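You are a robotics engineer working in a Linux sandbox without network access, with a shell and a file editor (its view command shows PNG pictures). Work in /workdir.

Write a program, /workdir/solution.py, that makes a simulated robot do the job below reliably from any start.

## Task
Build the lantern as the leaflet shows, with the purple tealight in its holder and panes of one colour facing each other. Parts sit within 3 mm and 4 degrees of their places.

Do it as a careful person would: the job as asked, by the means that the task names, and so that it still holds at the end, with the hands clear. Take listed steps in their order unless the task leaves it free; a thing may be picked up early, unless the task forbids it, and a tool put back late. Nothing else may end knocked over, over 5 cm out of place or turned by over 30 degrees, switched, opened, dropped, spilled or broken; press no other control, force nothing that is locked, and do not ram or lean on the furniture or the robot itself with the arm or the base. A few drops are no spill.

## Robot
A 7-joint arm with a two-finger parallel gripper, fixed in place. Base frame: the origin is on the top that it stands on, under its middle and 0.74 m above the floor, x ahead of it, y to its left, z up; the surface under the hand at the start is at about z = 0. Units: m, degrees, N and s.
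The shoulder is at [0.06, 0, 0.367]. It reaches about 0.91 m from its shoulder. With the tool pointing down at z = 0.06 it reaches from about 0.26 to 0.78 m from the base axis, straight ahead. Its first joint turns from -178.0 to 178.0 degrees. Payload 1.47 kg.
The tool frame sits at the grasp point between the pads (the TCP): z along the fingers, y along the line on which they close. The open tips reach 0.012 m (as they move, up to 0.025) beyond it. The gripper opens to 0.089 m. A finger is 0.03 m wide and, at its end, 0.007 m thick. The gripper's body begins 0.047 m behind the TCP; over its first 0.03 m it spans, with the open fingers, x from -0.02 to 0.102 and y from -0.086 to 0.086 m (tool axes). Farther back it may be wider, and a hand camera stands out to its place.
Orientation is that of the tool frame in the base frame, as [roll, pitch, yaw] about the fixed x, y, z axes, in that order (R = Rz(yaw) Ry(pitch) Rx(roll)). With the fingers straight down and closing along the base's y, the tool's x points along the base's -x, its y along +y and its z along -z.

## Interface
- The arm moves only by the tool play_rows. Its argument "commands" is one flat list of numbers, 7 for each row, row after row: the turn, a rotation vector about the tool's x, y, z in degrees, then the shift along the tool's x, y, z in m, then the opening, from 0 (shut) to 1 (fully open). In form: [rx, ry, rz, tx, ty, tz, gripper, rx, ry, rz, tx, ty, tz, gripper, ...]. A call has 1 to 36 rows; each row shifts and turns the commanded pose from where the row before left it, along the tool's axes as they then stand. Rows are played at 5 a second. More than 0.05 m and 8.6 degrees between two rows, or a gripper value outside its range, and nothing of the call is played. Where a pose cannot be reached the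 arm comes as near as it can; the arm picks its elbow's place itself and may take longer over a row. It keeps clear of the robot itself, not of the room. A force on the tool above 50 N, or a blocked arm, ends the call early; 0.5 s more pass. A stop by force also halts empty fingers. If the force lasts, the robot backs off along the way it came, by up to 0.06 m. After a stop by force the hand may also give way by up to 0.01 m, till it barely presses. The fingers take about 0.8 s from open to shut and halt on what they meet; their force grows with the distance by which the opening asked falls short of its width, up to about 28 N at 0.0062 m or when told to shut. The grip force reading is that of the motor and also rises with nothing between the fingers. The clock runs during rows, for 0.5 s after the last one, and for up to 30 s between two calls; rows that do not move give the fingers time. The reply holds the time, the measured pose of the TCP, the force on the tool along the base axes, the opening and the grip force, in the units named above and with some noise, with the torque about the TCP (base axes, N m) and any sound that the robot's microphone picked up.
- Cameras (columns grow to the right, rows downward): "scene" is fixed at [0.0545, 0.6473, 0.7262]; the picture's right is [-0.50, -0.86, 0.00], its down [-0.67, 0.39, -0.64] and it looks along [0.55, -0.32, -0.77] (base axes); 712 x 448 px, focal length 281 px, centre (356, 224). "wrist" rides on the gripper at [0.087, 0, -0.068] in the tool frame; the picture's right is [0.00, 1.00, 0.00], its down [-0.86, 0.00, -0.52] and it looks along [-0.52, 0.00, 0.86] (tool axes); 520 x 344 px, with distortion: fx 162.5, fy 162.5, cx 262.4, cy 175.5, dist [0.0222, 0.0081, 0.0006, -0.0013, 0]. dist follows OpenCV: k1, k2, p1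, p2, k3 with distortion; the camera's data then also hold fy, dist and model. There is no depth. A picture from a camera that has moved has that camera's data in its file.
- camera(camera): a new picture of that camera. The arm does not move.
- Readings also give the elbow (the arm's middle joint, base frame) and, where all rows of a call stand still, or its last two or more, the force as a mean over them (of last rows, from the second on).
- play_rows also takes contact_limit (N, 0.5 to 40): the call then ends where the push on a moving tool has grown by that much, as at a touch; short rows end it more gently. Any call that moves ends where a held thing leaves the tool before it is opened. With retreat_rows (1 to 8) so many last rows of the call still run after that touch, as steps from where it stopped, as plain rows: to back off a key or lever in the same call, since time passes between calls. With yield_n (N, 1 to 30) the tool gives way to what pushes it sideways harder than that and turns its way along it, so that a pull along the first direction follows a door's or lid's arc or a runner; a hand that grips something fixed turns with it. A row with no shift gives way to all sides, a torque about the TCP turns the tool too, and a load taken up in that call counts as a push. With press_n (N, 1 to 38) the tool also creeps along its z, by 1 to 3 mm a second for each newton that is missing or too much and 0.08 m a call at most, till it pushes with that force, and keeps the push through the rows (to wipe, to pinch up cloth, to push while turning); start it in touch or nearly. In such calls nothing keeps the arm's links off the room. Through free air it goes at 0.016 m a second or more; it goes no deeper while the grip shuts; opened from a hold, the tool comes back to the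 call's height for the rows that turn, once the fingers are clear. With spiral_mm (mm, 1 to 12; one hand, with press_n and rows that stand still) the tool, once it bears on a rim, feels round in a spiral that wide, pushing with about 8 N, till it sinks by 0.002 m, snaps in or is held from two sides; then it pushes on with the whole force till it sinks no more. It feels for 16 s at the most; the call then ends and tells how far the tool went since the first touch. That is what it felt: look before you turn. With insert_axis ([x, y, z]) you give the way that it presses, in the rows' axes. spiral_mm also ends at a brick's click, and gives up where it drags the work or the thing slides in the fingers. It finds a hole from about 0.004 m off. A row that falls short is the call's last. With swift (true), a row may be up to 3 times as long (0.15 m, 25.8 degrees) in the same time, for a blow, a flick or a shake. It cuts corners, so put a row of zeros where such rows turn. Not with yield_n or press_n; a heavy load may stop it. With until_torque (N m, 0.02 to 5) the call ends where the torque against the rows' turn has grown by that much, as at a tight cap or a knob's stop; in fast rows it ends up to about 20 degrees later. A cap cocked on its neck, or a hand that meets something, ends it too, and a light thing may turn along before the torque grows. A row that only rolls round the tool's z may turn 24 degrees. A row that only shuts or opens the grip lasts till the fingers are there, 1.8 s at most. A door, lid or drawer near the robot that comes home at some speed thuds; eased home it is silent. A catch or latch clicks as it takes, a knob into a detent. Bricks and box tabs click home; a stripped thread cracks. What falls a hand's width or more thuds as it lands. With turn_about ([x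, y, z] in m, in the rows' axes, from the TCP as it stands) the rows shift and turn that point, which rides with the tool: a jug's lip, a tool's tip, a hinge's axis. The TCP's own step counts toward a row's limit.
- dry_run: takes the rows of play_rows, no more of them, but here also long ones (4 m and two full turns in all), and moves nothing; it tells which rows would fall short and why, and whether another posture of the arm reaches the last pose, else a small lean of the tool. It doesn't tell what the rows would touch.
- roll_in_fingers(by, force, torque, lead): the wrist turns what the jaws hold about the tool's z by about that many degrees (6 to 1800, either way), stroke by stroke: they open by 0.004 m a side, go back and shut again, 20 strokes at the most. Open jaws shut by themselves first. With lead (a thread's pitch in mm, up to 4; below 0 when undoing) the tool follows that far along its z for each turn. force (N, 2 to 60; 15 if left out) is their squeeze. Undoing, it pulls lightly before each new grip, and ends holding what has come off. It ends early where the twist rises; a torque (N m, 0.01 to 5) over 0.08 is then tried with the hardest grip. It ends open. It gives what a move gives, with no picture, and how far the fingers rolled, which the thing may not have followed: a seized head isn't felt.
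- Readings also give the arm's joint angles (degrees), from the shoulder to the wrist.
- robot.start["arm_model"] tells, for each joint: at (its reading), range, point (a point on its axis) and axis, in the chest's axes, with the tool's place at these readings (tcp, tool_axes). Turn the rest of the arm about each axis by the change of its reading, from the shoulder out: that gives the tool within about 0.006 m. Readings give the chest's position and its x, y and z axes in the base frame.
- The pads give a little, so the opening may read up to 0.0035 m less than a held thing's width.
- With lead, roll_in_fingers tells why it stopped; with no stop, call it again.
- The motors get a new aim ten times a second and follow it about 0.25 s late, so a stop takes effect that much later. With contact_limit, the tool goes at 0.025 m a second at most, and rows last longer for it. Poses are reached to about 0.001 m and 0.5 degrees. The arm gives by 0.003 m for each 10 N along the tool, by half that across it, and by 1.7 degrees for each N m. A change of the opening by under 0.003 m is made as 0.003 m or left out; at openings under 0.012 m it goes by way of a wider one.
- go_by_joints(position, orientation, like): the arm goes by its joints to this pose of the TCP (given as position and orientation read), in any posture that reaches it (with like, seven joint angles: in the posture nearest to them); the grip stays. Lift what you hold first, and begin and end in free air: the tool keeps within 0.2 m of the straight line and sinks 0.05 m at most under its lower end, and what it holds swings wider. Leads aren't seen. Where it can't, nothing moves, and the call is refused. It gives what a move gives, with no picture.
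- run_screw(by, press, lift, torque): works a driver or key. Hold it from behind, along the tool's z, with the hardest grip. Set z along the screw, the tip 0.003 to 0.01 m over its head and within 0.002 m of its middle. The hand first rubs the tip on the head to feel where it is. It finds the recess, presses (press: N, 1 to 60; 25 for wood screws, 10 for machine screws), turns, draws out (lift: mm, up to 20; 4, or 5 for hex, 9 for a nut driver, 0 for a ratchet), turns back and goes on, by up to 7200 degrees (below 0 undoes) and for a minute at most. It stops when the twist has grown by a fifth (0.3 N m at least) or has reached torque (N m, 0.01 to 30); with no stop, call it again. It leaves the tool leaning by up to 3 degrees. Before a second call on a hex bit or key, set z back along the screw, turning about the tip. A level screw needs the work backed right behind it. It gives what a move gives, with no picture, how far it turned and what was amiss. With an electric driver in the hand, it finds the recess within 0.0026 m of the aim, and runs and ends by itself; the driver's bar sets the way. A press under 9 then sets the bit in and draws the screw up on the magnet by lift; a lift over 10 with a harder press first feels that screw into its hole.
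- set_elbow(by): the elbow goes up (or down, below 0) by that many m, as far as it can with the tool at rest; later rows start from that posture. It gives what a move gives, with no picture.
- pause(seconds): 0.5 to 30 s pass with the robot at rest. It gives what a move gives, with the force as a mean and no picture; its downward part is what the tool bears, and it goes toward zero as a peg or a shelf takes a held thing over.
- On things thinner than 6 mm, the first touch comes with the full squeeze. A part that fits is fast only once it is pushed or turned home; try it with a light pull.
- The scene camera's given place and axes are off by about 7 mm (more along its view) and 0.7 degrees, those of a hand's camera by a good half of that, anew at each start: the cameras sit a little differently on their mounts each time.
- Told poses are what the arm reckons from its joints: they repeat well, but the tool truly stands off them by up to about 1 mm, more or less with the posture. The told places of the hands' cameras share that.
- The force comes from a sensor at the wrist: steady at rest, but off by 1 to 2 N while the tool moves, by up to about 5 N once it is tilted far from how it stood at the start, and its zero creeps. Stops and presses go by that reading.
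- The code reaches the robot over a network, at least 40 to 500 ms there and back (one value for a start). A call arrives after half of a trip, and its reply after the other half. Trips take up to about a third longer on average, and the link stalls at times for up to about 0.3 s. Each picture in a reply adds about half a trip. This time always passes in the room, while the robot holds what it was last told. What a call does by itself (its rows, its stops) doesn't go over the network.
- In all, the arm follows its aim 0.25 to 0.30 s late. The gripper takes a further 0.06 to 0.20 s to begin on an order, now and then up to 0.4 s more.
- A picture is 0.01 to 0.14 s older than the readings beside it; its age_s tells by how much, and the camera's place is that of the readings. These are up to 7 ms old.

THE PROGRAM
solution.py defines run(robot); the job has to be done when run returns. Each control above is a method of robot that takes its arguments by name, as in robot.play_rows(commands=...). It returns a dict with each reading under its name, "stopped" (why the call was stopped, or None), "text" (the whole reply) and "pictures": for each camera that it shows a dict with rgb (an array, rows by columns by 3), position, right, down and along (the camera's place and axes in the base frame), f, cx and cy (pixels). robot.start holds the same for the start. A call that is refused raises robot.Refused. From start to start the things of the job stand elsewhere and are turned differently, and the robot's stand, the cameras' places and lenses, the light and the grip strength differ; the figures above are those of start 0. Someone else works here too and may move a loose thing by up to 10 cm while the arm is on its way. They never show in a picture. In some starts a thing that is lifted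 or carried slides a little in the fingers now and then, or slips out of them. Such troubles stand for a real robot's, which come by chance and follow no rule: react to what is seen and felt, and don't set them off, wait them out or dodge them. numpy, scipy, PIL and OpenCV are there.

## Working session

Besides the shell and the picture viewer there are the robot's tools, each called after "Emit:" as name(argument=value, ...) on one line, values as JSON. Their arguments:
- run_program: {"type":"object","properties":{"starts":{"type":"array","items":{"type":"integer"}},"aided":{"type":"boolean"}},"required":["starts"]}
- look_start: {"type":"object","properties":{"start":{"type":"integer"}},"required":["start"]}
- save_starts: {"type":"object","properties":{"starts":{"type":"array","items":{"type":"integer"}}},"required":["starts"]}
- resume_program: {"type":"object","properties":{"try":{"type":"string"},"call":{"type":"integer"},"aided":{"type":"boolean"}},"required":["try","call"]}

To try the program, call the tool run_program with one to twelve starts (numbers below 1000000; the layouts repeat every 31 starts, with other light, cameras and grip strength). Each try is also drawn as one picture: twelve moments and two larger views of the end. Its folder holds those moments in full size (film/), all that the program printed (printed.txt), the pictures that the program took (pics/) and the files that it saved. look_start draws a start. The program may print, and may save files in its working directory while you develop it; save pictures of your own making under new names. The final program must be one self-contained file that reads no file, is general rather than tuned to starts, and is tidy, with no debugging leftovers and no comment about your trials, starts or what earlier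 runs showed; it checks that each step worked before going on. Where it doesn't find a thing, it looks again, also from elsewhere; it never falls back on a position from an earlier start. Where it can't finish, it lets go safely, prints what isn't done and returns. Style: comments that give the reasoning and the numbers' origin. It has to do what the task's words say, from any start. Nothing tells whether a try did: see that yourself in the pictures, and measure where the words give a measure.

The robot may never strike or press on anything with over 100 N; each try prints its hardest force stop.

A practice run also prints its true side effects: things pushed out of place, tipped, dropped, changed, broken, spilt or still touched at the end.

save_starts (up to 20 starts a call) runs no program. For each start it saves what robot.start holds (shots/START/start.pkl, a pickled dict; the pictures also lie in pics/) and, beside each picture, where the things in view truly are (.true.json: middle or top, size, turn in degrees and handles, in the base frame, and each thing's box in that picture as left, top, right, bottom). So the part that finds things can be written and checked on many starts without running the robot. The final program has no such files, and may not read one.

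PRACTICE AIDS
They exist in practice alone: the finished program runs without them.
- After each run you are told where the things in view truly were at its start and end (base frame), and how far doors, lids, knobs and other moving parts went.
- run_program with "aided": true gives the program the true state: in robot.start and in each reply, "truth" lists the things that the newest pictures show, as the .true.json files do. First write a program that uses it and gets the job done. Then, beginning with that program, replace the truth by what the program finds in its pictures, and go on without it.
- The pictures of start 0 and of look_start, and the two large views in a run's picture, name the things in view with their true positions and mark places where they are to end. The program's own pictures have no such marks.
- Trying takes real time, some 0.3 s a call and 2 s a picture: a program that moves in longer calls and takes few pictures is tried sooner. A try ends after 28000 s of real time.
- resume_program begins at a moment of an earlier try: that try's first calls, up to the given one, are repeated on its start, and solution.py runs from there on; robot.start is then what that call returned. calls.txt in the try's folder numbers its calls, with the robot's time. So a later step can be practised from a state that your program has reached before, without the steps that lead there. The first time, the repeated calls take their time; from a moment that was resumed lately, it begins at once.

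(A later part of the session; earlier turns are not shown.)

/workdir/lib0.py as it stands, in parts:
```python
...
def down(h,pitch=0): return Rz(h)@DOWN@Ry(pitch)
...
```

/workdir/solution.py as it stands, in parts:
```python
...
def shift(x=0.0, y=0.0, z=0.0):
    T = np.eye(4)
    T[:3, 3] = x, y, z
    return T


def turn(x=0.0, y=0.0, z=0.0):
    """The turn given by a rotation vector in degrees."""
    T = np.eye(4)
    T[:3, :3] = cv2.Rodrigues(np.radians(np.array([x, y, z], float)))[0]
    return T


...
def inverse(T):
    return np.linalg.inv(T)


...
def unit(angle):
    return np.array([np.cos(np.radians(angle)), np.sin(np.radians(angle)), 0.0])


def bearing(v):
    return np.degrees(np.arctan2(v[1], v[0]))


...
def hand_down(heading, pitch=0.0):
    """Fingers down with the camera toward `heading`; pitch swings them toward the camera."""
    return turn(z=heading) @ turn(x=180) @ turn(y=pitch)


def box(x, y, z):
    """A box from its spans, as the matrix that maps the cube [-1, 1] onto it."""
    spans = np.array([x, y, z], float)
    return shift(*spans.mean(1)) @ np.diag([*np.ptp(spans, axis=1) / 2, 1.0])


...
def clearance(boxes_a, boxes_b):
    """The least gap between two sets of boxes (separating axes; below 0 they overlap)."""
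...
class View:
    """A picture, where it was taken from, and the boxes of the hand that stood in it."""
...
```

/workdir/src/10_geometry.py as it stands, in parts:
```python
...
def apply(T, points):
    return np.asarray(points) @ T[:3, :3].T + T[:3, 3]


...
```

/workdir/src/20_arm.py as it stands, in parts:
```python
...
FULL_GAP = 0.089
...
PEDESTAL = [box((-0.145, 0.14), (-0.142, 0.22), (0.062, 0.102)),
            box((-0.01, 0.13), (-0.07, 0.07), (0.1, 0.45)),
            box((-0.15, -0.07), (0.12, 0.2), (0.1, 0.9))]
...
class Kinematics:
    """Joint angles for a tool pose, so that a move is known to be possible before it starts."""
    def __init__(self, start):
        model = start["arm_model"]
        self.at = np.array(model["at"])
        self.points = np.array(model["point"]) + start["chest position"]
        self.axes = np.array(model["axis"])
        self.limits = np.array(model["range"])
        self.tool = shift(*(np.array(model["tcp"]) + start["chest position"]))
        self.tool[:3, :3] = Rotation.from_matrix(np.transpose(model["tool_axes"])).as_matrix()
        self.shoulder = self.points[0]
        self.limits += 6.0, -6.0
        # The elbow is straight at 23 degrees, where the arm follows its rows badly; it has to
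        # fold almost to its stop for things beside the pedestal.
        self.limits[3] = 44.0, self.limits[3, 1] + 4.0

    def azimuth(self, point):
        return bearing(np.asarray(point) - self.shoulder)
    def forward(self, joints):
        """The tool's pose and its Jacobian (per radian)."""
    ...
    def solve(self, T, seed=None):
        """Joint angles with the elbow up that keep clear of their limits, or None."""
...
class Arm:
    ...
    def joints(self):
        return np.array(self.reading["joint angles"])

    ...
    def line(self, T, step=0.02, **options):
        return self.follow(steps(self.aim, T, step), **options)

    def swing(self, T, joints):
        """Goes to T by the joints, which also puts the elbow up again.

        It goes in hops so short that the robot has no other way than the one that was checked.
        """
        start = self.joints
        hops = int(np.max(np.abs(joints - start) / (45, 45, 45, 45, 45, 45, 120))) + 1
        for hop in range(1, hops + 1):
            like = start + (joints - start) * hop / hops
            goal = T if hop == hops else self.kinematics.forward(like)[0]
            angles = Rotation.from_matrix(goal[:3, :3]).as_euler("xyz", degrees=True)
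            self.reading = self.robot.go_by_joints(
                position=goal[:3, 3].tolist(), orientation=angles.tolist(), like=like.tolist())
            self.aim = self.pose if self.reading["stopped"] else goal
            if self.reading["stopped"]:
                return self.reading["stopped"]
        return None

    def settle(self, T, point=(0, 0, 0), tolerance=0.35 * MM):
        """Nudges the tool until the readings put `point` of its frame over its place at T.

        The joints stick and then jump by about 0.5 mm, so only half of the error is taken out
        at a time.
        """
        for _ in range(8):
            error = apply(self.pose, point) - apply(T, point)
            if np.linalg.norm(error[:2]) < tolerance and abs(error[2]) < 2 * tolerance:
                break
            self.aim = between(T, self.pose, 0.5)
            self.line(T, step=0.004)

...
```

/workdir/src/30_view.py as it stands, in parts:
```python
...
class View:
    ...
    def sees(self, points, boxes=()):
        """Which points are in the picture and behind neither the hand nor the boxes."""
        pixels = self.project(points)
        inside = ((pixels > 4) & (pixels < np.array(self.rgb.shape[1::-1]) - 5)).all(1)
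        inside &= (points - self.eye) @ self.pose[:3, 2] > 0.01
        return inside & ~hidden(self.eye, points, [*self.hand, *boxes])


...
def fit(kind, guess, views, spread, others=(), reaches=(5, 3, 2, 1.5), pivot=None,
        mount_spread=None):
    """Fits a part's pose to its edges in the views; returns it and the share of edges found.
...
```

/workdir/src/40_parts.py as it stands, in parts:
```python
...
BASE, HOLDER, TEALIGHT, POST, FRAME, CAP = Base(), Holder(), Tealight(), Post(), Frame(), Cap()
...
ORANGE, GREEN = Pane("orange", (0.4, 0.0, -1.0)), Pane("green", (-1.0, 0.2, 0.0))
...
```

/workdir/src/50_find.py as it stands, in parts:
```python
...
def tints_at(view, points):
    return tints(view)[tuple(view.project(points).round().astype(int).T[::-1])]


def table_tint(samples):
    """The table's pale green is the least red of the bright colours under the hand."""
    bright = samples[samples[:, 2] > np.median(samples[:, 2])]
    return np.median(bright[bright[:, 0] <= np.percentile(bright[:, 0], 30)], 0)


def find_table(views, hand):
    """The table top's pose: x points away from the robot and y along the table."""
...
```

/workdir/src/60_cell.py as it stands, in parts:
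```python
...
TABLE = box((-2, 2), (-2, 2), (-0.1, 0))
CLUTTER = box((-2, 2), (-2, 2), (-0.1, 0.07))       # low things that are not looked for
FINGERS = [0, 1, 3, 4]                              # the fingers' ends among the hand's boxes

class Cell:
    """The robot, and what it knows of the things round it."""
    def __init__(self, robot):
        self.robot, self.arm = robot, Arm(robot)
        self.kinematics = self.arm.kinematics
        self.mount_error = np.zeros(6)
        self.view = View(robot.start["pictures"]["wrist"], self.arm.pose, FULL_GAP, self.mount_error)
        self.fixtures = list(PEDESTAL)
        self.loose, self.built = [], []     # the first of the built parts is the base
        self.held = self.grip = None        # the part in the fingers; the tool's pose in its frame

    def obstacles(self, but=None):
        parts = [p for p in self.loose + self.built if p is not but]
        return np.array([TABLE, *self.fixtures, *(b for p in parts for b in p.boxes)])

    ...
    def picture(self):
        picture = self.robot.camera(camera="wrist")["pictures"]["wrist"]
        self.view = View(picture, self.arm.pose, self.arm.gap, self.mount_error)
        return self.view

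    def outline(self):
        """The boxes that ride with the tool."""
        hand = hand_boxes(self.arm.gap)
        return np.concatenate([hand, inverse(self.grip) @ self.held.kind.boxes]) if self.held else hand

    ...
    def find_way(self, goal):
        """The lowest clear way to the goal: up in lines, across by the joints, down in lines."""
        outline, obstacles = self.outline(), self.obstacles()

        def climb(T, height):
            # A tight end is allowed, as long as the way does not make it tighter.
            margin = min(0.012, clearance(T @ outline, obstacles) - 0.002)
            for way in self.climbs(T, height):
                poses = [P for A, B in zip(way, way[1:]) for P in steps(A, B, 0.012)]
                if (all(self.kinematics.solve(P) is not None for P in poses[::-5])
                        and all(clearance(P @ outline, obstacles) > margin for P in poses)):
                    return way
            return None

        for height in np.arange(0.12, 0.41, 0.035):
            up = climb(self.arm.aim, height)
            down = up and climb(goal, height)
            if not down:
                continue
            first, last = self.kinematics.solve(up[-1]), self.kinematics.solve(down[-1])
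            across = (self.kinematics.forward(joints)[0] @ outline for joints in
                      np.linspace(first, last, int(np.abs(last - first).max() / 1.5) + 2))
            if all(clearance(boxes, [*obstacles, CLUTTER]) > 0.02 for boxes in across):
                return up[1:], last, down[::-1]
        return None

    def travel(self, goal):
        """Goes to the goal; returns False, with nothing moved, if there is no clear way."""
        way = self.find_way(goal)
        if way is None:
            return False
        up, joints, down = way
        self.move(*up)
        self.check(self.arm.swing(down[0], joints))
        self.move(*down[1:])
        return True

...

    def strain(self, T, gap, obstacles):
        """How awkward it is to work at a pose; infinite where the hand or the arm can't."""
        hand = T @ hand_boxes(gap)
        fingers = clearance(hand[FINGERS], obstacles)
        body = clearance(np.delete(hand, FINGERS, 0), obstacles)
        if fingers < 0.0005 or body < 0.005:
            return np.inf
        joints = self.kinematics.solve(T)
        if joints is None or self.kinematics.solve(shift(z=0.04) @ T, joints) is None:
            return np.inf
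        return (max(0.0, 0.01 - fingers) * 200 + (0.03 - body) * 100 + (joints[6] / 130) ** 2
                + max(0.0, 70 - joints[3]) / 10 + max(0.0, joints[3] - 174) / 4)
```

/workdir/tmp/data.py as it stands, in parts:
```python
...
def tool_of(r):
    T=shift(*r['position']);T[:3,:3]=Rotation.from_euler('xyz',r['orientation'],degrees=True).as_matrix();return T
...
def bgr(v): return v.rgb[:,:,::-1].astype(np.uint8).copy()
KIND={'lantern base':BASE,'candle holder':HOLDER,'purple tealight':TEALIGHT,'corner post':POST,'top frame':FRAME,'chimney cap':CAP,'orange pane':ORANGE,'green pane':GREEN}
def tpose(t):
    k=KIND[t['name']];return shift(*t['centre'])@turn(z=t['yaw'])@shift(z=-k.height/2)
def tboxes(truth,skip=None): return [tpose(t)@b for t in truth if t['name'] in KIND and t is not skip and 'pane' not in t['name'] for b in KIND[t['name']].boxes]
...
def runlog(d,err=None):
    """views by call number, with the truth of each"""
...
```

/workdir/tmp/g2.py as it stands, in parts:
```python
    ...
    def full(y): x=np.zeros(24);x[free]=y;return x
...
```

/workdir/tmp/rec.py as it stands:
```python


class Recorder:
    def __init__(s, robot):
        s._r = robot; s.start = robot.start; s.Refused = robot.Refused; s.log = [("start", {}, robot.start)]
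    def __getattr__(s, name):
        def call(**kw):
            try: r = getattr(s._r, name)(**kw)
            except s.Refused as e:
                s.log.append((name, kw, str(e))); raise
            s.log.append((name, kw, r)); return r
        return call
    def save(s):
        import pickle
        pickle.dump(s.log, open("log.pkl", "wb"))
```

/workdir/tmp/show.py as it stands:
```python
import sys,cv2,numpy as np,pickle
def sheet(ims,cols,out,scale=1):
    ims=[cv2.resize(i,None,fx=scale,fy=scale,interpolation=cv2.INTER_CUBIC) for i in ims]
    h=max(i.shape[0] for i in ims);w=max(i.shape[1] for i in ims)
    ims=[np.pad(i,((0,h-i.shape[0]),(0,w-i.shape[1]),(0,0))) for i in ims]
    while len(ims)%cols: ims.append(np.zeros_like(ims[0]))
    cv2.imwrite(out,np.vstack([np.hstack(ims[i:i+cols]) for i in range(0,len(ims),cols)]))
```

```bash
cd /workdir && python - <<'E'
s=open('src/20_arm.py').read()
old=s[s.index("    def swing(self"):s.index("    def settle(self")]
new='''    def swing(self, T, first, last):
        """Goes to T along the straight line between two sets of joint angles.

        It goes in hops so short that the robot has no other way than the one that was checked.
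        Rows may have left the arm in another posture; then it takes the first one in place.
        """
        hops = int(np.max(np.abs(last - first) / (45, 45, 45, 45, 45, 45, 120))) + 1
        for hop in range(int(np.abs(first - self.joints).max() < 20), hops + 1):
            like = first + (last - first) * hop / hops
            goal = T if hop == hops else self.kinematics.forward(like)[0]
            angles = Rotation.from_matrix(goal[:3, :3]).as_euler("xyz", degrees=True)
            self.reading = self.robot.go_by_joints(
                position=goal[:3, 3].tolist(), orientation=angles.tolist(), like=like.tolist())
            self.aim = self.pose if self.reading["stopped"] else goal
            if self.reading["stopped"]:
                return self.reading["stopped"]
        return None

    def raise_elbow(self):
        if abs(self.joints[2]) > 15:
            self.reading = self.robot.set_elbow(by=0.3)
            self.aim = self.pose

'''
s=s.replace(old,new)
s=s.replace("""        self.limits[3] = 44.0, self.limits[3, 1] + 4.0
""","""        self.limits[3] = 44.0, self.limits[3, 1] + 4.0
        self.limits[1, 0] = -50.0       # farther back, the elbow nears the pole behind the arm
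""")
open('src/20_arm.py','w').write(s)
s=open('src/60_cell.py').read()
s=s.replace('''CLUTTER = box((-2, 2), (-2, 2), (-0.1, 0.07))       # low things that are not looked for
''','''# A wall runs along the table's back, with a shelf 0.72 m up, and racks stand at both its ends.
ROOM = np.array([box((0.38, 0.6), (-0.8, 0.8), (0, 1)), box((-0.6, 0.6), (-0.8, 0.8), (0.71, 1)),
                 box((-0.6, 0.6), (0.62, 0.8), (0, 1)), box((-0.6, 0.6), (-0.8, -0.62), (0, 1))])
''')
s=s.replace('''        self.fixtures = list(PEDESTAL)
''','''        scene = View(robot.start["pictures"]["scene"], self.arm.pose, FULL_GAP, np.zeros(6))
        self.table = find_table([scene, self.view], self.arm.pose)
        self.fixtures = list(PEDESTAL)
        # Things that have not been found may be this tall: at first, the leaflet's 0.265 m.
        self.clutter = box((-2, 2), (-2, 2), (-0.1, 0.28))
''')
s=s.replace("np.array([TABLE, *self.fixtures,","np.array([TABLE, *self.table @ ROOM, *self.fixtures,").replace("CLUTTER","self.clutter")
s=s.replace("return up[1:], last, down[::-1]","return up[1:], (first, last), down[::-1]").replace("self.arm.swing(down[0], joints)","self.arm.swing(down[0], *joints)")
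s=s.replace('''    def strain(''','''    def look_over_table(self, stagger=0.0):
        """Pictures of the whole table top, from an outer and an inner ring above it."""
        ahead, views = bearing(self.table[:3, 0]), []
        outer = [(angle, 0.56, 0, 10) for angle in (-15, 17, 49, 81)]
        inner = [(angle, 0.38, 155, 5) for angle in (75, 45, 15, -15)]
        for angle, farthest, twist, pitch in outer + inner:
            azimuth = ahead + angle + stagger
            for radius in np.arange(farthest, 0.3, -0.03):
                place = self.kinematics.shoulder * (1, 1, 0) + radius * unit(azimuth) + (0, 0, 0.35)
                T = shift(*place) @ hand_down(azimuth + twist, pitch)
                if clearance(T @ self.outline(), self.table @ ROOM) > 0.025 and self.travel(T):
                    views.append(self.picture())
                    break
        return views

    def strain(''')
open('src/60_cell.py','w').write(s)
E
cat > tmp/p_survey.py <<'E'

def run(robot):
    REC=Recorder(robot)
    try:
        c=Cell(REC);c.arm.raise_elbow()
        print(len(c.look_over_table()))
    finally: REC.save()
E
cat src/[1-6]*.py tmp/rec.py tmp/p_survey.py > solution.py
cat > tmp/fake.py <<'E'
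from data import *
class Fake:
    """kinematic stand-in, for checking plans offline"""
    class Refused(Exception): pass
    def __init__(s,st): s.start=st;s.r=dict(st);s.K=Kinematics(st);s.T=tool_of(st);s.n=0;s.r['stopped']=None;s.r['text']=''
    def _set(s,T,j=None):
        s.T=T;j=s.K.solve(T) if j is None else j;s.n+=1
        s.r=dict(s.r,position=T[:3,3].tolist(),orientation=Rotation.from_matrix(T[:3,:3]).as_euler('xyz',degrees=True).tolist())
        if j is not None: s.r['joint angles']=list(j)
        return s.r
    def set_elbow(s,by): return s._set(s.T)
    def play_rows(s,commands,**k):
        T=s.T
        for r in np.reshape(commands,(-1,7)): T=T@shift(*r[3:6])@turn(*r[:3])
        s.r=dict(s.r,finger_gap=r[6]*.089);return s._set(T)
    def go_by_joints(s,position,orientation,like): return s._set(tool_of(dict(position=position,orientation=orientation)),like)
    def camera(s,camera): return s.start
E
python - <<'E'
import sys;sys.path.insert(0,'tmp')
from fake import *
import time
for k in (0,2,6,7,12):
    f=Fake(pickle.load(open('shots/%d/start.pkl'%k,'rb')));c=Cell(f);c.arm.raise_elbow();t=time.time()
    V=c.look_over_table();print(k,f.n,round(time.time()-t,1),[tuple((inverse(c.table)@v.tool)[:2,3].round(2).tolist()) for v in V])
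E
```

```text
0 11 0.1 [(0.25, -0.44), (0.22, -0.18), (0.14, 0.11), (-0.14, 0.24), (-0.13, 0.05), (0.04, -0.04), (0.14, -0.21), (0.14, -0.41)]
2 9 0.1 [(0.24, -0.37), (0.23, -0.08), (0.09, 0.19), (-0.19, 0.32), (-0.18, 0.13), (-0.01, 0.03), (0.09, -0.14), (0.09, -0.33)]
6 11 0.1 [(0.23, -0.38), (0.23, -0.12), (0.14, 0.16), (-0.14, 0.29), (-0.12, 0.11), (0.05, 0.01), (0.14, -0.16), (0.14, -0.36)]
7 11 0.1 [(0.23, -0.42), (0.22, -0.16), (0.14, 0.13), (-0.14, 0.26), (-0.13, 0.07), (0.04, -0.03), (0.14, -0.2), (0.14, -0.39)]
12 1 1.0 []
```

```bash
cd /workdir && python - <<'E'
s=open('src/20_arm.py').read()
old=s[s.index("    def raise_elbow"):s.index("    def settle(self")]
new='''    def stand_up(self):
        """Leaves the start posture, which may have the wrist at its stop and the elbow aside."""
        self.line(shift(z=0.35 - self.aim[2, 3]) @ self.aim)
        self.line(self.aim @ turn(z=-self.joints[6] / 2))
        if abs(self.joints[2]) > 15:
            self.reading = self.robot.set_elbow(by=0.3)
            self.aim = self.pose

'''
s=s.replace(old,new)
open('src/20_arm.py','w').write(s)
E
sed -i 's/raise_elbow/stand_up/' tmp/p_survey.py
cat src/[1-6]*.py tmp/rec.py tmp/p_survey.py > solution.py
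```

```text
(no output)
```

Emit:
run_program(starts=[31,32,33,36,37,38,12,42], aided=true)

```text
start 31: the program ran to its end; ended at 29 s after 20 calls; force stops 0; side effects: none; picture: runs/017_start31/film.png
truly, at the start (base frame, m): lantern base middle [0.494, -0.019, 0.013], turned -144.0 degrees; corner post middle [0.748, 0.201, 0.076], turned 45.0 degrees; orange pane middle [0.366, -0.149, 0.062], turned -54.0 degrees; corner post middle [0.71, 0.162, 0.076], turned 135.0 degrees; green pane middle [0.279, -0.213, 0.062], turned -54.0 degrees; corner post middle [0.672, 0.124, 0.076], turned 45.0 degrees; orange pane middle [0.322, -0.181, 0.062], turned -54.0 degrees; corner post middle [0.634, 0.086, 0.076], turned 135.0 degrees; green pane middle [0.235, -0.245, 0.062], turned -54.0 degrees; candle holder middle [0.654, 0.358, 0.012], turned 133.0 degrees; purple tealight middle [0.559, 0.134, 0.017], turned 140.0 degrees; top frame middle [0.225, -0.098, 0.022], turned -144.0 degrees; chimney cap middle [0.632, 0.271, 0.032], turned 45.0 degrees; post board middle [0.626, 0.208, 0.013], turned -135.0 degrees
truly, at the end (base frame, m): lantern base middle [0.494, -0.019, 0.013], turned -144.0 degrees; corner post middle [0.748, 0.201, 0.076], turned 45.0 degrees; orange pane middle [0.366, -0.149, 0.062], turned -54.0 degrees; corner post middle [0.71, 0.162, 0.076], turned 135.0 degrees; green pane middle [0.279, -0.213, 0.062], turned -54.0 degrees; corner post middle [0.672, 0.124, 0.076], turned 45.0 degrees; orange pane middle [0.322, -0.181, 0.062], turned -54.0 degrees; corner post middle [0.634, 0.086, 0.076], turned 135.0 degrees; green pane middle [0.235, -0.245, 0.062], turned -54.0 degrees; candle holder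 middle [0.654, 0.358, 0.012], turned 133.0 degrees; purple tealight middle [0.559, 0.134, 0.017], turned 140.0 degrees; top frame middle [0.225, -0.098, 0.022], turned -144.0 degrees; chimney cap middle [0.632, 0.271, 0.032], turned 45.0 degrees; red t-shirt middle [0.115, -0.337, 0.027], its own corners (two of the hem, then the upper outer ends) [[0.042, -0.373, 0.005], [0.097, -0.209, 0.006], [0.179, -0.31, 0.005], [0.109, -0.361, 0.005]], the middle of its top edge [0.181, -0.309, 0.006], 19% lying open; plastic tray middle [0.092, -0.332, 0.018], turned -135.0 degrees; pane board middle [0.256, -0.14, 0.014], turned -144.0 degrees
8

start 32: the program ran to its end; ended at 24 s after 19 calls; force stops 0; side effects: none; picture: runs/017_start32/film.png
truly, at the start (base frame, m): lantern base middle [0.417, 0.108, 0.013], turned 149.0 degrees; corner post middle [0.754, 0.194, 0.076], turned 43.0 degrees; orange pane middle [0.339, -0.122, 0.062], turned -43.0 degrees; corner post middle [0.715, 0.158, 0.076], turned 133.0 degrees; green pane middle [0.265, -0.201, 0.062], turned -43.0 degrees; corner post middle [0.675, 0.121, 0.076], turned 43.0 degrees; orange pane middle [0.302, -0.162, 0.062], turned -43.0 degrees; corner post middle [0.635, 0.084, 0.076], turned 133.0 degrees; green pane middle [0.229, -0.241, 0.062], turned -43.0 degrees; candle holder middle [0.665, 0.22, 0.016], turned 122.0 degrees; purple tealight middle [0.614, 0.149, 0.017], turned -108.0 degrees; top frame middle [0.192, -0.098, 0.022], turned -133.0 degrees; chimney cap middle [0.636, 0.326, 0.032], turned -19.0 degrees; lantern leaflet middle [0.606, -0.216, 0.133], turned -135.0 degrees; pane board middle [0.23, -0.134, 0.014], turned -133.0 degrees; red t-shirt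 middle [0.115, -0.337, 0.027], its own corners (two of the hem, then the upper outer ends) [[0.042, -0.373, 0.005], [0.097, -0.209, 0.006], [0.179, -0.31, 0.005], [0.109, -0.361, 0.005]], the middle of its top edge [0.181, -0.309, 0.006], 19% lying open
truly, at the end (base frame, m): lantern base middle [0.417, 0.108, 0.013], turned 149.0 degrees; corner post middle [0.754, 0.194, 0.076], turned 43.0 degrees; orange pane middle [0.339, -0.122, 0.062], turned -43.0 degrees; corner post middle [0.715, 0.158, 0.076], turned 133.0 degrees; green pane middle [0.265, -0.201, 0.062], turned -43.0 degrees; corner post middle [0.675, 0.121, 0.076], turned 43.0 degrees; orange pane middle [0.302, -0.162, 0.062], turned -43.0 degrees; corner post middle [0.635, 0.084, 0.076], turned 133.0 degrees; green pane middle [0.229, -0.241, 0.062], turned -43.0 degrees; candle holder middle [0.665, 0.22, 0.016], turned 122.0 degrees; purple tealight middle [0.614, 0.149, 0.017], turned -108.0 degrees; top frame middle [0.192, -0.098, 0.022], turned -133.0 degrees; chimney cap middle [0.636, 0.326, 0.032], turned -19.0 degrees; red t-shirt middle [0.115, -0.337, 0.027], its own corners (two of the hem, then the upper outer ends) [[0.042, -0.373, 0.005], [0.097, -0.209, 0.006], [0.179, -0.31, 0.005], [0.109, -0.361, 0.005]], the middle of its top edge [0.181, -0.309, 0.006], 19% lying open; plastic tray middle [0.092, -0.332, 0.018], turned -135.0 degrees; pane board middle [0.23, -0.134, 0.014], turned -133.0 degrees
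8

start 33: the program ran to its end; ended at 33 s after 20 calls; force stops 0; side effects: none; picture: runs/017_start33/film.png
truly, at the start (base frame, m): lantern base middle [0.275, -0.26, 0.013], turned -114.0 degrees; corner post middle [0.621, -0.387, 0.076], turned 0.0 degrees; orange pane middle [0.104, -0.381, 0.062], turned -95.0 degrees; corner post middle [0.567, -0.387, 0.076], turned 90.0 degrees; green pane middle [-0.004, -0.372, 0.062], turned -95.0 degrees; corner post middle [0.513, -0.387, 0.076], turned 0.0 degrees; orange pane middle [0.05, -0.376, 0.062], turned -95.0 degrees; corner post middle [0.459, -0.387, 0.076], turned 90.0 degrees; green pane middle [-0.057, -0.367, 0.062], turned -95.0 degrees; candle holder middle [0.517, -0.221, 0.016], turned 156.0 degrees; purple tealight middle [0.52, -0.434, 0.014], turned -179.0 degrees; top frame middle [0.033, -0.25, 0.022], turned 175.0 degrees; chimney cap middle [0.664, -0.273, 0.028], turned 72.0 degrees; post board middle [0.54, -0.295, 0.013], turned -180.0 degrees; lantern leaflet middle [0.295, -0.575, 0.133], turned 180.0 degrees
truly, at the end (base frame, m): lantern base middle [0.275, -0.26, 0.013], turned -114.0 degrees; corner post middle [0.621, -0.387, 0.076], turned 0.0 degrees; orange pane middle [0.104, -0.381, 0.062], turned -95.0 degrees; corner post middle [0.567, -0.387, 0.076], turned 90.0 degrees; green pane middle [-0.004, -0.372, 0.062], turned -95.0 degrees; corner post middle [0.513, -0.387, 0.076], turned 0.0 degrees; orange pane middle [0.05, -0.376, 0.062], turned -95.0 degrees; corner post middle [0.459, -0.387, 0.076], turned 90.0 degrees; green pane middle [-0.057, -0.367, 0.062], turned -95.0 degrees; candle holder middle [0.517, -0.221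, 0.016], turned 156.0 degrees; purple tealight middle [0.52, -0.434, 0.014], turned -179.0 degrees; top frame middle [0.033, -0.25, 0.022], turned 175.0 degrees; chimney cap middle [0.664, -0.273, 0.028], turned 72.0 degrees; pane board middle [0.028, -0.302, 0.014], turned 175.0 degrees; red t-shirt middle [-0.207, -0.32, 0.027], its own corners (two of the hem, then the upper outer ends) [[-0.284, -0.294, 0.005], [-0.13, -0.217, 0.006], [-0.143, -0.345, 0.005], [-0.228, -0.333, 0.005]], the middle of its top edge [-0.14, -0.347, 0.006], 19% lying open; plastic tray middle [-0.22, -0.3, 0.018], turned -180.0 degrees
8

start 36: the program ran to its end; ended at 31 s after 21 calls; force stops 0; side effects: none; picture: runs/017_start36/film.png
truly, at the start (base frame, m): lantern base middle [0.272, -0.051, 0.013], turned 63.0 degrees; corner post middle [0.642, 0.095, 0.076], turned 45.0 degrees; orange pane middle [0.246, -0.237, 0.062], turned -42.0 degrees; corner post middle [0.604, 0.056, 0.076], turned 135.0 degrees; green pane middle [0.173, -0.318, 0.062], turned -42.0 degrees; corner post middle [0.566, 0.018, 0.076], turned 45.0 degrees; orange pane middle [0.21, -0.277, 0.062], turned -42.0 degrees; corner post middle [0.528, -0.02, 0.076], turned 135.0 degrees; green pane middle [0.137, -0.358, 0.062], turned -42.0 degrees; candle holder middle [0.426, 0.128, 0.016], turned 173.0 degrees; purple tealight middle [0.535, 0.047, 0.017], turned 40.0 degrees; top frame middle [0.098, -0.216, 0.022], turned -132.0 degrees; chimney cap middle [0.594, 0.174, 0.032], turned -54.0 degrees; post board middle [0.52, 0.102, 0.013], turned -135.0 degrees
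truly, at the end (base frame, m): lantern base middle [0.272, -0.051, 0.013], turned 63.0 degrees; corner post middle [0.642, 0.095, 0.076], turned 45.0 degrees; orange pane middle [0.246, -0.237, 0.062], turned -42.0 degrees; corner post middle [0.604, 0.056, 0.076], turned 135.0 degrees; green pane middle [0.173, -0.318, 0.062], turned -42.0 degrees; corner post middle [0.566, 0.018, 0.076], turned 45.0 degrees; orange pane middle [0.21, -0.277, 0.062], turned -42.0 degrees; corner post middle [0.528, -0.02, 0.076], turned 135.0 degrees; green pane middle [0.137, -0.358, 0.062], turned -42.0 degrees; top frame middle [0.098, -0.216, 0.022], turned -132.0 degrees; chimney cap middle [0.594, 0.174, 0.032], turned -54.0 degrees; lantern leaflet middle [0.486, -0.312, 0.133], turned -130.0 degrees; pane board middle [0.137, -0.251, 0.014], turned -132.0 degrees; red t-shirt middle [0.009, -0.443, 0.027], its own corners (two of the hem, then the upper outer ends) [[-0.064, -0.479, 0.005], [-0.009, -0.316, 0.006], [0.073, -0.416, 0.005], [0.003, -0.467, 0.005]], the middle of its top edge [0.075, -0.415, 0.006], 19% lying open; plastic tray middle [-0.014, -0.438, 0.018], turned -135.0 degrees
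8

start 37: the program ran to its end; ended at 31 s after 22 calls; force stops 0; side effects: none; picture: runs/017_start37/film.png
truly, at the start (base frame, m): lantern base middle [0.35, 0.051, 0.013], turned 1.0 degrees; corner post middle [0.677, 0.201, 0.076], turned 45.0 degrees; orange pane middle [0.3, -0.168, 0.062], turned -44.0 degrees; corner post middle [0.639, 0.162, 0.076], turned 135.0 degrees; green pane middle [0.225, -0.245, 0.062], turned -44.0 degrees; corner post middle [0.601, 0.124, 0.076], turned 45.0 degrees; orange pane middle [0.262, -0.206, 0.062], turned -44.0 degrees; corner post middle [0.563, 0.086, 0.076], turned 135.0 degrees; green pane middle [0.187, -0.284, 0.062], turned -44.0 degrees; candle holder middle [0.667, 0.27, 0.013], turned 42.0 degrees; purple tealight middle [0.537, 0.172, 0.017], turned -176.0 degrees; top frame middle [0.154, -0.14, 0.022], turned -134.0 degrees; chimney cap middle [0.535, 0.288, 0.032], turned -40.0 degrees; post board middle [0.555, 0.208, 0.013], turned -135.0 degrees; lantern leaflet middle [0.553, -0.164, 0.133], turned -135.0 degrees
truly, at the end (base frame, m): lantern base middle [0.35, 0.051, 0.013], turned 1.0 degrees; corner post middle [0.677, 0.201, 0.076], turned 45.0 degrees; orange pane middle [0.3, -0.168, 0.062], turned -44.0 degrees; corner post middle [0.639, 0.162, 0.076], turned 135.0 degrees; green pane middle [0.225, -0.245, 0.062], turned -44.0 degrees; corner post middle [0.601, 0.124, 0.076], turned 45.0 degrees; orange pane middle [0.262, -0.206, 0.062], turned -44.0 degrees; corner post middle [0.563, 0.086, 0.076], turned 135.0 degrees; green pane middle [0.187, -0.284, 0.062], turned -44.0 degrees; candle holder middle [0.667, 0.27, 0.013], turned 42.0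 degrees; purple tealight middle [0.537, 0.172, 0.017], turned -176.0 degrees; top frame middle [0.154, -0.14, 0.022], turned -134.0 degrees; chimney cap middle [0.535, 0.288, 0.032], turned -40.0 degrees; pane board middle [0.191, -0.177, 0.014], turned -134.0 degrees; red t-shirt middle [0.044, -0.337, 0.027], its own corners (two of the hem, then the upper outer ends) [[-0.028, -0.373, 0.005], [0.026, -0.209, 0.006], [0.108, -0.31, 0.005], [0.039, -0.361, 0.005]], the middle of its top edge [0.111, -0.309, 0.006], 19% lying open; plastic tray middle [0.021, -0.332, 0.018], turned -135.0 degrees
8

start 38: the program ran to its end; ended at 28 s after 21 calls; force stops 0; side effects: none; picture: runs/017_start38/film.png
truly, at the start (base frame, m): lantern base middle [0.333, 0.322, 0.013], turned -26.0 degrees; corner post middle [0.4, 0.627, 0.076], turned 85.0 degrees; orange pane middle [0.371, 0.103, 0.062], turned 3.0 degrees; corner post middle [0.395, 0.574, 0.076], turned 175.0 degrees; green pane middle [0.377, -0.005, 0.062], turned 3.0 degrees; corner post middle [0.39, 0.52, 0.076], turned 85.0 degrees; orange pane middle [0.374, 0.049, 0.062], turned 3.0 degrees; corner post middle [0.385, 0.466, 0.076], turned 175.0 degrees; green pane middle [0.38, -0.059, 0.062], turned 3.0 degrees; candle holder middle [0.218, 0.499, 0.016], turned 85.0 degrees; purple tealight middle [0.296, 0.544, 0.017], turned -134.0 degrees; top frame middle [0.252, 0.013, 0.022], turned -87.0 degrees; chimney cap middle [0.305, 0.65, 0.032], turned -3.0 degrees; post board middle [0.301, 0.555, 0.013], turned -95.0 degrees
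truly, at the end (base frame, m): lantern base middle [0.333, 0.322, 0.013], turned -26.0 degrees; corner post middle [0.4, 0.627, 0.076], turned 85.0 degrees; orange pane middle [0.371, 0.103, 0.062], turned 3.0 degrees; corner post middle [0.395, 0.574, 0.076], turned 175.0 degrees; green pane middle [0.377, -0.005, 0.062], turned 3.0 degrees; corner post middle [0.39, 0.52, 0.076], turned 85.0 degrees; orange pane middle [0.374, 0.049, 0.062], turned 3.0 degrees; corner post middle [0.385, 0.466, 0.076], turned 175.0 degrees; green pane middle [0.38, -0.059, 0.062], turned 3.0 degrees; candle holder middle [0.218, 0.499, 0.016], turned 85.0 degrees; purple tealight middle [0.296, 0.544, 0.017], turned -134.0 degrees; top frame middle [0.252, 0.013, 0.022], turned -87.0 degrees; chimney cap middle [0.305, 0.65, 0.032], turned -3.0 degrees; red t-shirt middle [0.32, -0.207, 0.027], its own corners (two of the hem, then the upper outer ends) [[0.294, -0.284, 0.005], [0.217, -0.13, 0.006], [0.345, -0.143, 0.005], [0.333, -0.228, 0.005]], the middle of its top edge [0.347, -0.14, 0.006], 19% lying open; pane board middle [0.304, 0.016, 0.014], turned -87.0 degrees; plastic tray middle [0.3, -0.22, 0.018], turned -90.0 degrees
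8

start 12: the program ran to its end; ended at 31 s after 22 calls; force stops 0; side effects: none; picture: runs/017_start12/film.png
truly, at the start (base frame, m): lantern base middle [0.477, 0.03, 0.013], turned 57.0 degrees; corner post middle [0.759, 0.21, 0.076], turned 46.0 degrees; orange pane middle [0.362, -0.139, 0.062], turned -55.0 degrees; corner post middle [0.721, 0.171, 0.076], turned 136.0 degrees; green pane middle [0.273, -0.201, 0.062], turned -55.0 degrees; corner post middle [0.684, 0.132, 0.076], turned 46.0 degrees; orange pane middle [0.317, -0.17, 0.062], turned -55.0 degrees; corner post middle [0.646, 0.094, 0.076], turned 136.0 degrees; green pane middle [0.229, -0.231, 0.062], turned -55.0 degrees; candle holder middle [0.555, 0.232, 0.016], turned -155.0 degrees; purple tealight middle [0.776, 0.161, 0.014], turned -138.0 degrees; top frame middle [0.223, -0.084, 0.022], turned -145.0 degrees; chimney cap middle [0.678, 0.261, 0.032], turned -63.0 degrees; lantern leaflet middle [0.634, -0.154, 0.133], turned -136.0 degrees; pane board middle [0.253, -0.127, 0.014], turned -145.0 degrees; post board middle [0.637, 0.216, 0.013], turned -134.0 degrees
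truly, at the end (base frame, m): lantern base middle [0.477, 0.03, 0.013], turned 57.0 degrees; corner post middle [0.759, 0.21, 0.076], turned 46.0 degrees; orange pane middle [0.362, -0.139, 0.062], turned -55.0 degrees; corner post middle [0.721, 0.171, 0.076], turned 136.0 degrees; green pane middle [0.273, -0.201, 0.062], turned -55.0 degrees; corner post middle [0.684, 0.132, 0.076], turned 46.0 degrees; orange pane middle [0.317, -0.17, 0.062], turned -55.0 degrees; corner post middle [0.646, 0.094, 0.076], turned 136.0 degrees; green pane middle [0.229, -0.231, 0.062], turned -55.0 degrees; candle holder middle [0.555, 0.232, 0.016], turned -155.0 degrees; purple tealight middle [0.776, 0.161, 0.014], turned -138.0 degrees; top frame middle [0.223, -0.084, 0.022], turned -145.0 degrees; chimney cap middle [0.678, 0.261, 0.032], turned -63.0 degrees; red t-shirt middle [0.115, -0.337, 0.027], its own corners (two of the hem, then the upper outer ends) [[0.042, -0.373, 0.005], [0.097, -0.209, 0.006], [0.179, -0.31, 0.005], [0.109, -0.361, 0.005]], the middle of its top edge [0.181, -0.309, 0.006], 19% lying open; plastic tray middle [0.092, -0.332, 0.018], turned -135.0 degrees; pane board middle [0.253, -0.127, 0.014], turned -145.0 degrees
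8

start 42: the program ran to its end; ended at 31 s after 19 calls; force stops 0; side effects: none; picture: runs/017_start42/film.png
truly, at the start (base frame, m): lantern base middle [0.335, -0.363, 0.013], turned 6.0 degrees; corner post middle [0.729, -0.383, 0.076], turned 3.0 degrees; orange pane middle [0.206, -0.328, 0.062], turned -88.0 degrees; corner post middle [0.675, -0.386, 0.076], turned 93.0 degrees; green pane middle [0.098, -0.332, 0.062], turned -88.0 degrees; corner post middle [0.621, -0.389, 0.076], turned 3.0 degrees; orange pane middle [0.152, -0.33, 0.062], turned -88.0 degrees; corner post middle [0.567, -0.392, 0.076], turned 93.0 degrees; green pane middle [0.044, -0.334, 0.062], turned -88.0 degrees; candle holder middle [0.671, -0.205, 0.016], turned 157.0 degrees; purple tealight middle [0.543, -0.327, 0.017], turned -120.0 degrees; top frame middle [0.118, -0.207, 0.022], turned -178.0 degrees; chimney cap middle [0.686, -0.293, 0.032], turned 10.0 degrees; pane board middle [0.12, -0.259, 0.014], turned -178.0 degrees; lantern leaflet middle [0.382, -0.548, 0.133], turned -180.0 degrees; red t-shirt middle [-0.107, -0.32, 0.027], its own corners (two of the hem, then the upper outer ends) [[-0.184, -0.294, 0.005], [-0.03, -0.217, 0.006], [-0.043, -0.345, 0.005], [-0.128, -0.333, 0.005]], the middle of its top edge [-0.04, -0.347, 0.006], 19% lying open
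truly, at the end (base frame, m): lantern base middle [0.335, -0.363, 0.013], turned 6.0 degrees; corner post middle [0.729, -0.383, 0.076], turned 3.0 degrees; orange pane middle [0.206, -0.328, 0.062], turned -88.0 degrees; corner post middle [0.675, -0.386, 0.076], turned 93.0 degrees; green pane middle [0.098, -0.332, 0.062], turned -88.0 degrees; corner post middle [0.621, -0.389, 0.076], turned 3.0 degrees; orange pane middle [0.152, -0.33, 0.062], turned -88.0 degrees; corner post middle [0.567, -0.392, 0.076], turned 93.0 degrees; green pane middle [0.044, -0.334, 0.062], turned -88.0 degrees; candle holder middle [0.671, -0.205, 0.016], turned 157.0 degrees; purple tealight middle [0.543, -0.327, 0.017], turned -120.0 degrees; top frame middle [0.118, -0.207, 0.022], turned -178.0 degrees; chimney cap middle [0.686, -0.293, 0.032], turned 10.0 degrees; red t-shirt middle [-0.107, -0.32, 0.027], its own corners (two of the hem, then the upper outer ends) [[-0.184, -0.294, 0.005], [-0.03, -0.217, 0.006], [-0.043, -0.345, 0.005], [-0.128, -0.333, 0.005]], the middle of its top edge [-0.04, -0.347, 0.006], 19% lying open; plastic tray middle [-0.12, -0.3, 0.018], turned -180.0 degrees; pane board middle [0.12, -0.259, 0.014], turned -178.0 degrees
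8
```

```bash
cd /workdir && cat >> tmp/data.py <<'E'
def survey_of(d,first=0,n=8):
    V,err,L=runlog(d);keys=[k for k in V if k>=first][:n];truth={}
    for k in keys:
        for t in V[k].truth:
            if t.get('size'): truth[(t['name'],tuple(t['centre']))]=t
    st=L[0][2]
    return [V[k] for k in keys],list(truth.values()),st,err
def table_of(st):
    T=tool_of(st);return find_table([View(st['pictures'][c],T,.089,np.zeros(6)) for c in ('scene','wrist')],T)
E
python - <<'E'
import sys;sys.path.insert(0,'tmp')
from data import *
vs,tr,st,err=survey_of('runs/017_start36')
sheet([bgr(v) for v in vs],4,'tmp/a.png',0.95)
E
```

```text
(no output)
```

View /workdir/tmp/a.png

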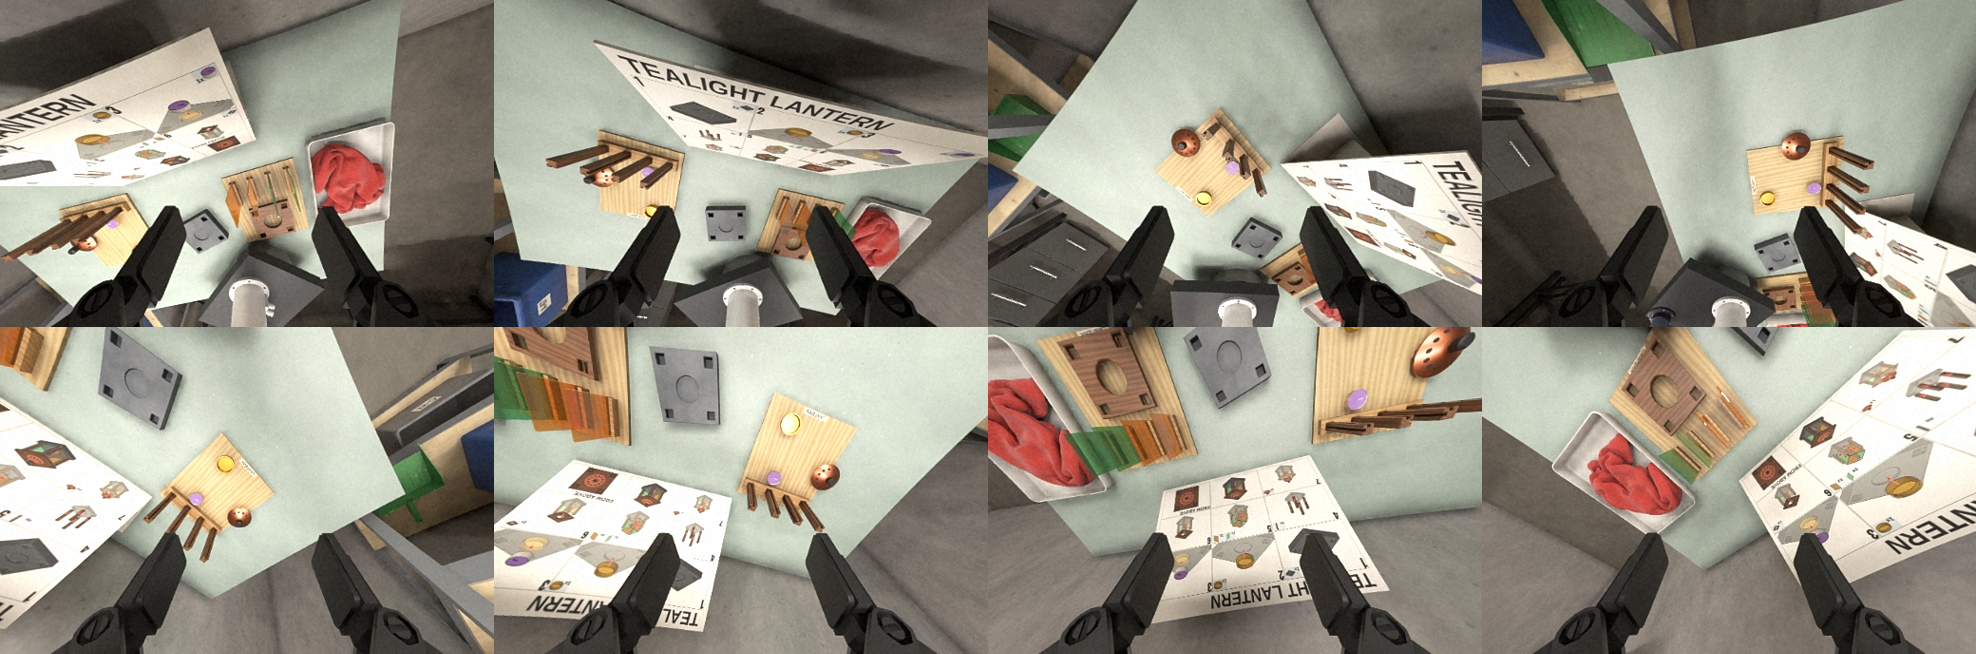

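```bash
cd /workdir && sed -i 's/outer = \[(angle, 0.56, 0, 10)/outer = [(angle, 0.56, 0, 3)/; s/inner = \[(angle, 0.38, 155, 5)/inner = [(angle, 0.38, 155, 8)/' src/60_cell.py && cat > tmp/c2.py <<'E'
from data import *
rng=np.random.default_rng(0)
def U(*b): return rng.uniform([a for a,_ in b],[c for _,c in b],(400,3))
def ring(r0,r1,z):
    a=rng.uniform(0,7,200);r=np.sqrt(rng.uniform(r0**2,r1**2,200));return np.c_[r*np.cos(a),r*np.sin(a),0*a+z]
f=U((-.056,.056),(-.056,.056),(.009,.01));f=f[np.hypot(f[:,0],f[:,1])>.034]
CORE={BASE:U((-.056,.056),(-.056,.056),(.02,.024)),HOLDER:ring(0,.018,.009),TEALIGHT:ring(0,.013,.011),POST:U((-.003,.003),(-.003,.003),(.025,.12))[:100],FRAME:f,CAP:ring(.016,.031,.012),ORANGE:U((-.035,.035),(0,0),(.03,.1)),GREEN:U((-.035,.035),(0,0),(.03,.1))}
D={}
for d in sorted(glob.glob('runs/017*')):
    vs,tr,st,err=survey_of(d);tb=table_of(st)
    t=[t for t in tr if t['name']=='lantern base'][0]
    P,sh=fit(BASE,tpose(t),vs,[.001,.001,.0002,.05,.05,1],tboxes(tr,t),(6,4,3,2,1.5,1.5),None,[.003,.003,.007]+[.4]*3);print(d,err*[1e3,1e3,1e3,1,1,1],sh)
    lf=[t for t in tr if t['name']=='lantern leaflet'][0];LP=shift(*lf['centre'])@turn(z=lf['yaw'])@shift(0,-0.0965,-0.133)@turn(x=-28);LB=LP@box((-.21,.21),(0.001,.03),(0,.30))
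    allb=[tpose(t)@b for t in tr if t['name'] in KIND for b in KIND[t['name']].boxes]
    flat=[shift(*t['centre'])@turn(z=t['yaw'])@box(*[(-s/2-.01,s/2+.01) for s in t['size']]) for t in tr if 'board' in t['name'] or 'tray' in t['name']]
    for v in vs:
        g=apply(tb,np.stack(np.meshgrid(np.arange(-.39,.4,.015),np.arange(-.59,.6,.015),[0.]),-1).reshape(-1,3));g=g[v.sees(g,PEDESTAL)];ref=table_tint(tints_at(v,g))
        def add(n,p,b):
            p=p[v.sees(p,[*PEDESTAL,*b])]
            if len(p): D.setdefault(n,[]).append(tints_at(v,p)-ref)
        add('table',g[::4],allb+flat+[LB]);add('leaflet',apply(LP,U((-.2,.2),(0,0),(.01,.29))),allb)
        for t in tr:
            if t['name'] in KIND:
                k=KIND[t['name']];T=tpose(t)
                if isinstance(k,Pane) and abs(apply(inverse(T),v.eye)[1])<.06: continue
                add(k.name,apply(T,CORE[k]),[LB]+[tpose(u)@b for u in tr if u['name'] in KIND and u is not t and not(u['name']==t['name'] and isinstance(k,Pane)) for b in KIND[u['name']].boxes])
            elif 'board' in t['name']: add('pine',apply(shift(*t['centre'][:2])@turn(z=t['yaw']),U((-.1,.1),(-.12,.12),(.009,.009))),allb+[LB])
            elif 'tray' in t['name']: add('shirt',apply(shift(*t['centre'][:2])@turn(z=t['yaw']),U((-.04,.04),(-.06,.06),(.04,.04))),allb+[LB])
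        add('wall',apply(tb,U((.4,.4),(-.5,.5),(.01,.2))),allb+[LB])
        add('floor',apply(tb,U((-.6,-.43),(-.3,.5),(0,0))),allb+[LB])
D={k:np.vstack(v) for k,v in D.items()};pickle.dump(D,open('tmp/col.pkl','wb'))
for k,v in D.items():
    q=np.percentile(v,[10,50,90],axis=0);print('%-12s'%k,len(v),q[1],'sd',(q[2]-q[0])/2.56,'lo',q[0],'hi',q[2])
im=np.full((900,1800,3),255,np.uint8)
cols=dict(zip(D,[tuple(int(c) for c in rng.integers(0,230,3)) for _ in D]))
for k,v in D.items():
    v=v[rng.choice(len(v),1200)]
    for a,b,c in v:
        cv2.circle(im,(int(300+a*500),int(280-b*450)),1,cols[k],-1);cv2.circle(im,(int(1450+b*450),int(200-c*300)),1,cols[k],-1)
for k,v in D.items():
    a,b,c=np.median(v,0);cv2.putText(im,k,(int(300+a*500),int(280-b*450)),0,.6,(0,0,0),2);cv2.putText(im,k,(int(1450+b*450),int(200-c*300)),0,.6,(0,0,0),2)
cv2.imwrite('tmp/a.png',im)
E
python tmp/c2.py
```

```text
runs/017_start12 [-0.13 -0.68 -2.25  0.03  0.09  0.29] 0.936726272352132
runs/017_start31 [-4.82 -5.16 -2.71  0.22 -0.11  0.1 ] 0.9180124223602485
runs/017_start32 [ 1.61 -3.7  -0.6   0.15 -0.22  0.29] 0.9299145299145299
runs/017_start33 [ 3.99  0.86 -6.22  0.38  0.06 -0.06] 0.9300155520995335
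runs/017_start36 [ 2.25 -2.34  6.82 -0.09 -0.3  -0.11] 0.9582790091264668
runs/017_start37 [ 0.07  0.23  6.69 -0.05  0.19 -0.18] 0.9433333333333334
runs/017_start38 [ 0.72  1.62 -7.54 -0.42 -0.03  0.33] 0.8961218836565097
runs/017_start42 [-0.42  2.17  0.56  0.05 -0.14 -0.07] 0.9089759797724399
table        20730 [ 0.   -0.   -0.03] sd [0.01 0.01 0.16] lo [-0.01 -0.01 -0.33] hi [0.02 0.01 0.08]
leaflet      18913 [0.08 0.01 0.13] sd [0.05 0.05 0.32] lo [ 0.05 -0.08 -0.55] hi [0.18 0.04 0.27]
base         19132 [ 0.05  0.07 -0.43] sd [0.01 0.01 0.17] lo [ 0.04  0.06 -0.73] hi [ 0.06  0.08 -0.31]
post         19022 [ 0.38 -0.26 -1.12] sd [0.06 0.07 0.16] lo [ 0.3  -0.35 -1.35] hi [ 0.44 -0.19 -0.94]
green pane   26691 [-0.09 -0.38 -0.59] sd [0.17 0.06 0.17] lo [-0.32 -0.46 -0.82] hi [ 0.11 -0.3  -0.37]
orange pane  31807 [ 0.48 -0.49 -0.58] sd [0.09 0.16 0.2 ] lo [ 0.37 -0.73 -0.87] hi [ 0.59 -0.33 -0.36]
holder       8429 [ 0.33 -0.81 -0.49] sd [0.14 0.3  0.46] lo [ 0.07 -1.11 -1.  ] hi [ 0.43 -0.35  0.19]
tealight     10364 [ 0.3   0.38 -0.25] sd [0.04 0.06 0.1 ] lo [ 0.24  0.28 -0.4 ] hi [ 0.33  0.44 -0.14]
top frame    15489 [ 0.35 -0.17 -0.61] sd [0.05 0.06 0.25] lo [ 0.27 -0.24 -0.97] hi [ 0.39 -0.08 -0.32]
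cap          9245 [ 0.53 -0.25 -1.05] sd [0.16 0.09 0.48] lo [ 0.22 -0.34 -1.31] hi [ 0.62 -0.09 -0.07]
shirt        9847 [ 0.95 -0.01 -0.98] sd [0.1  0.02 0.15] lo [ 0.77 -0.03 -1.17] hi [ 1.03  0.01 -0.8 ]
pine         25222 [ 0.21 -0.22 -0.08] sd [0.05 0.04 0.22] lo [ 0.16 -0.27 -0.5 ] hi [ 0.28 -0.16  0.07]
wall         5686 [ 0.09  0.   -0.66] sd [0.02 0.03 0.52] lo [ 0.06 -0.06 -1.77] hi [ 0.12  0.02 -0.44]
floor        5961 [ 0.11 -0.02 -0.68] sd [0.03 0.04 0.38] lo [ 0.07 -0.08 -1.45] hi [ 0.14  0.02 -0.47]
```

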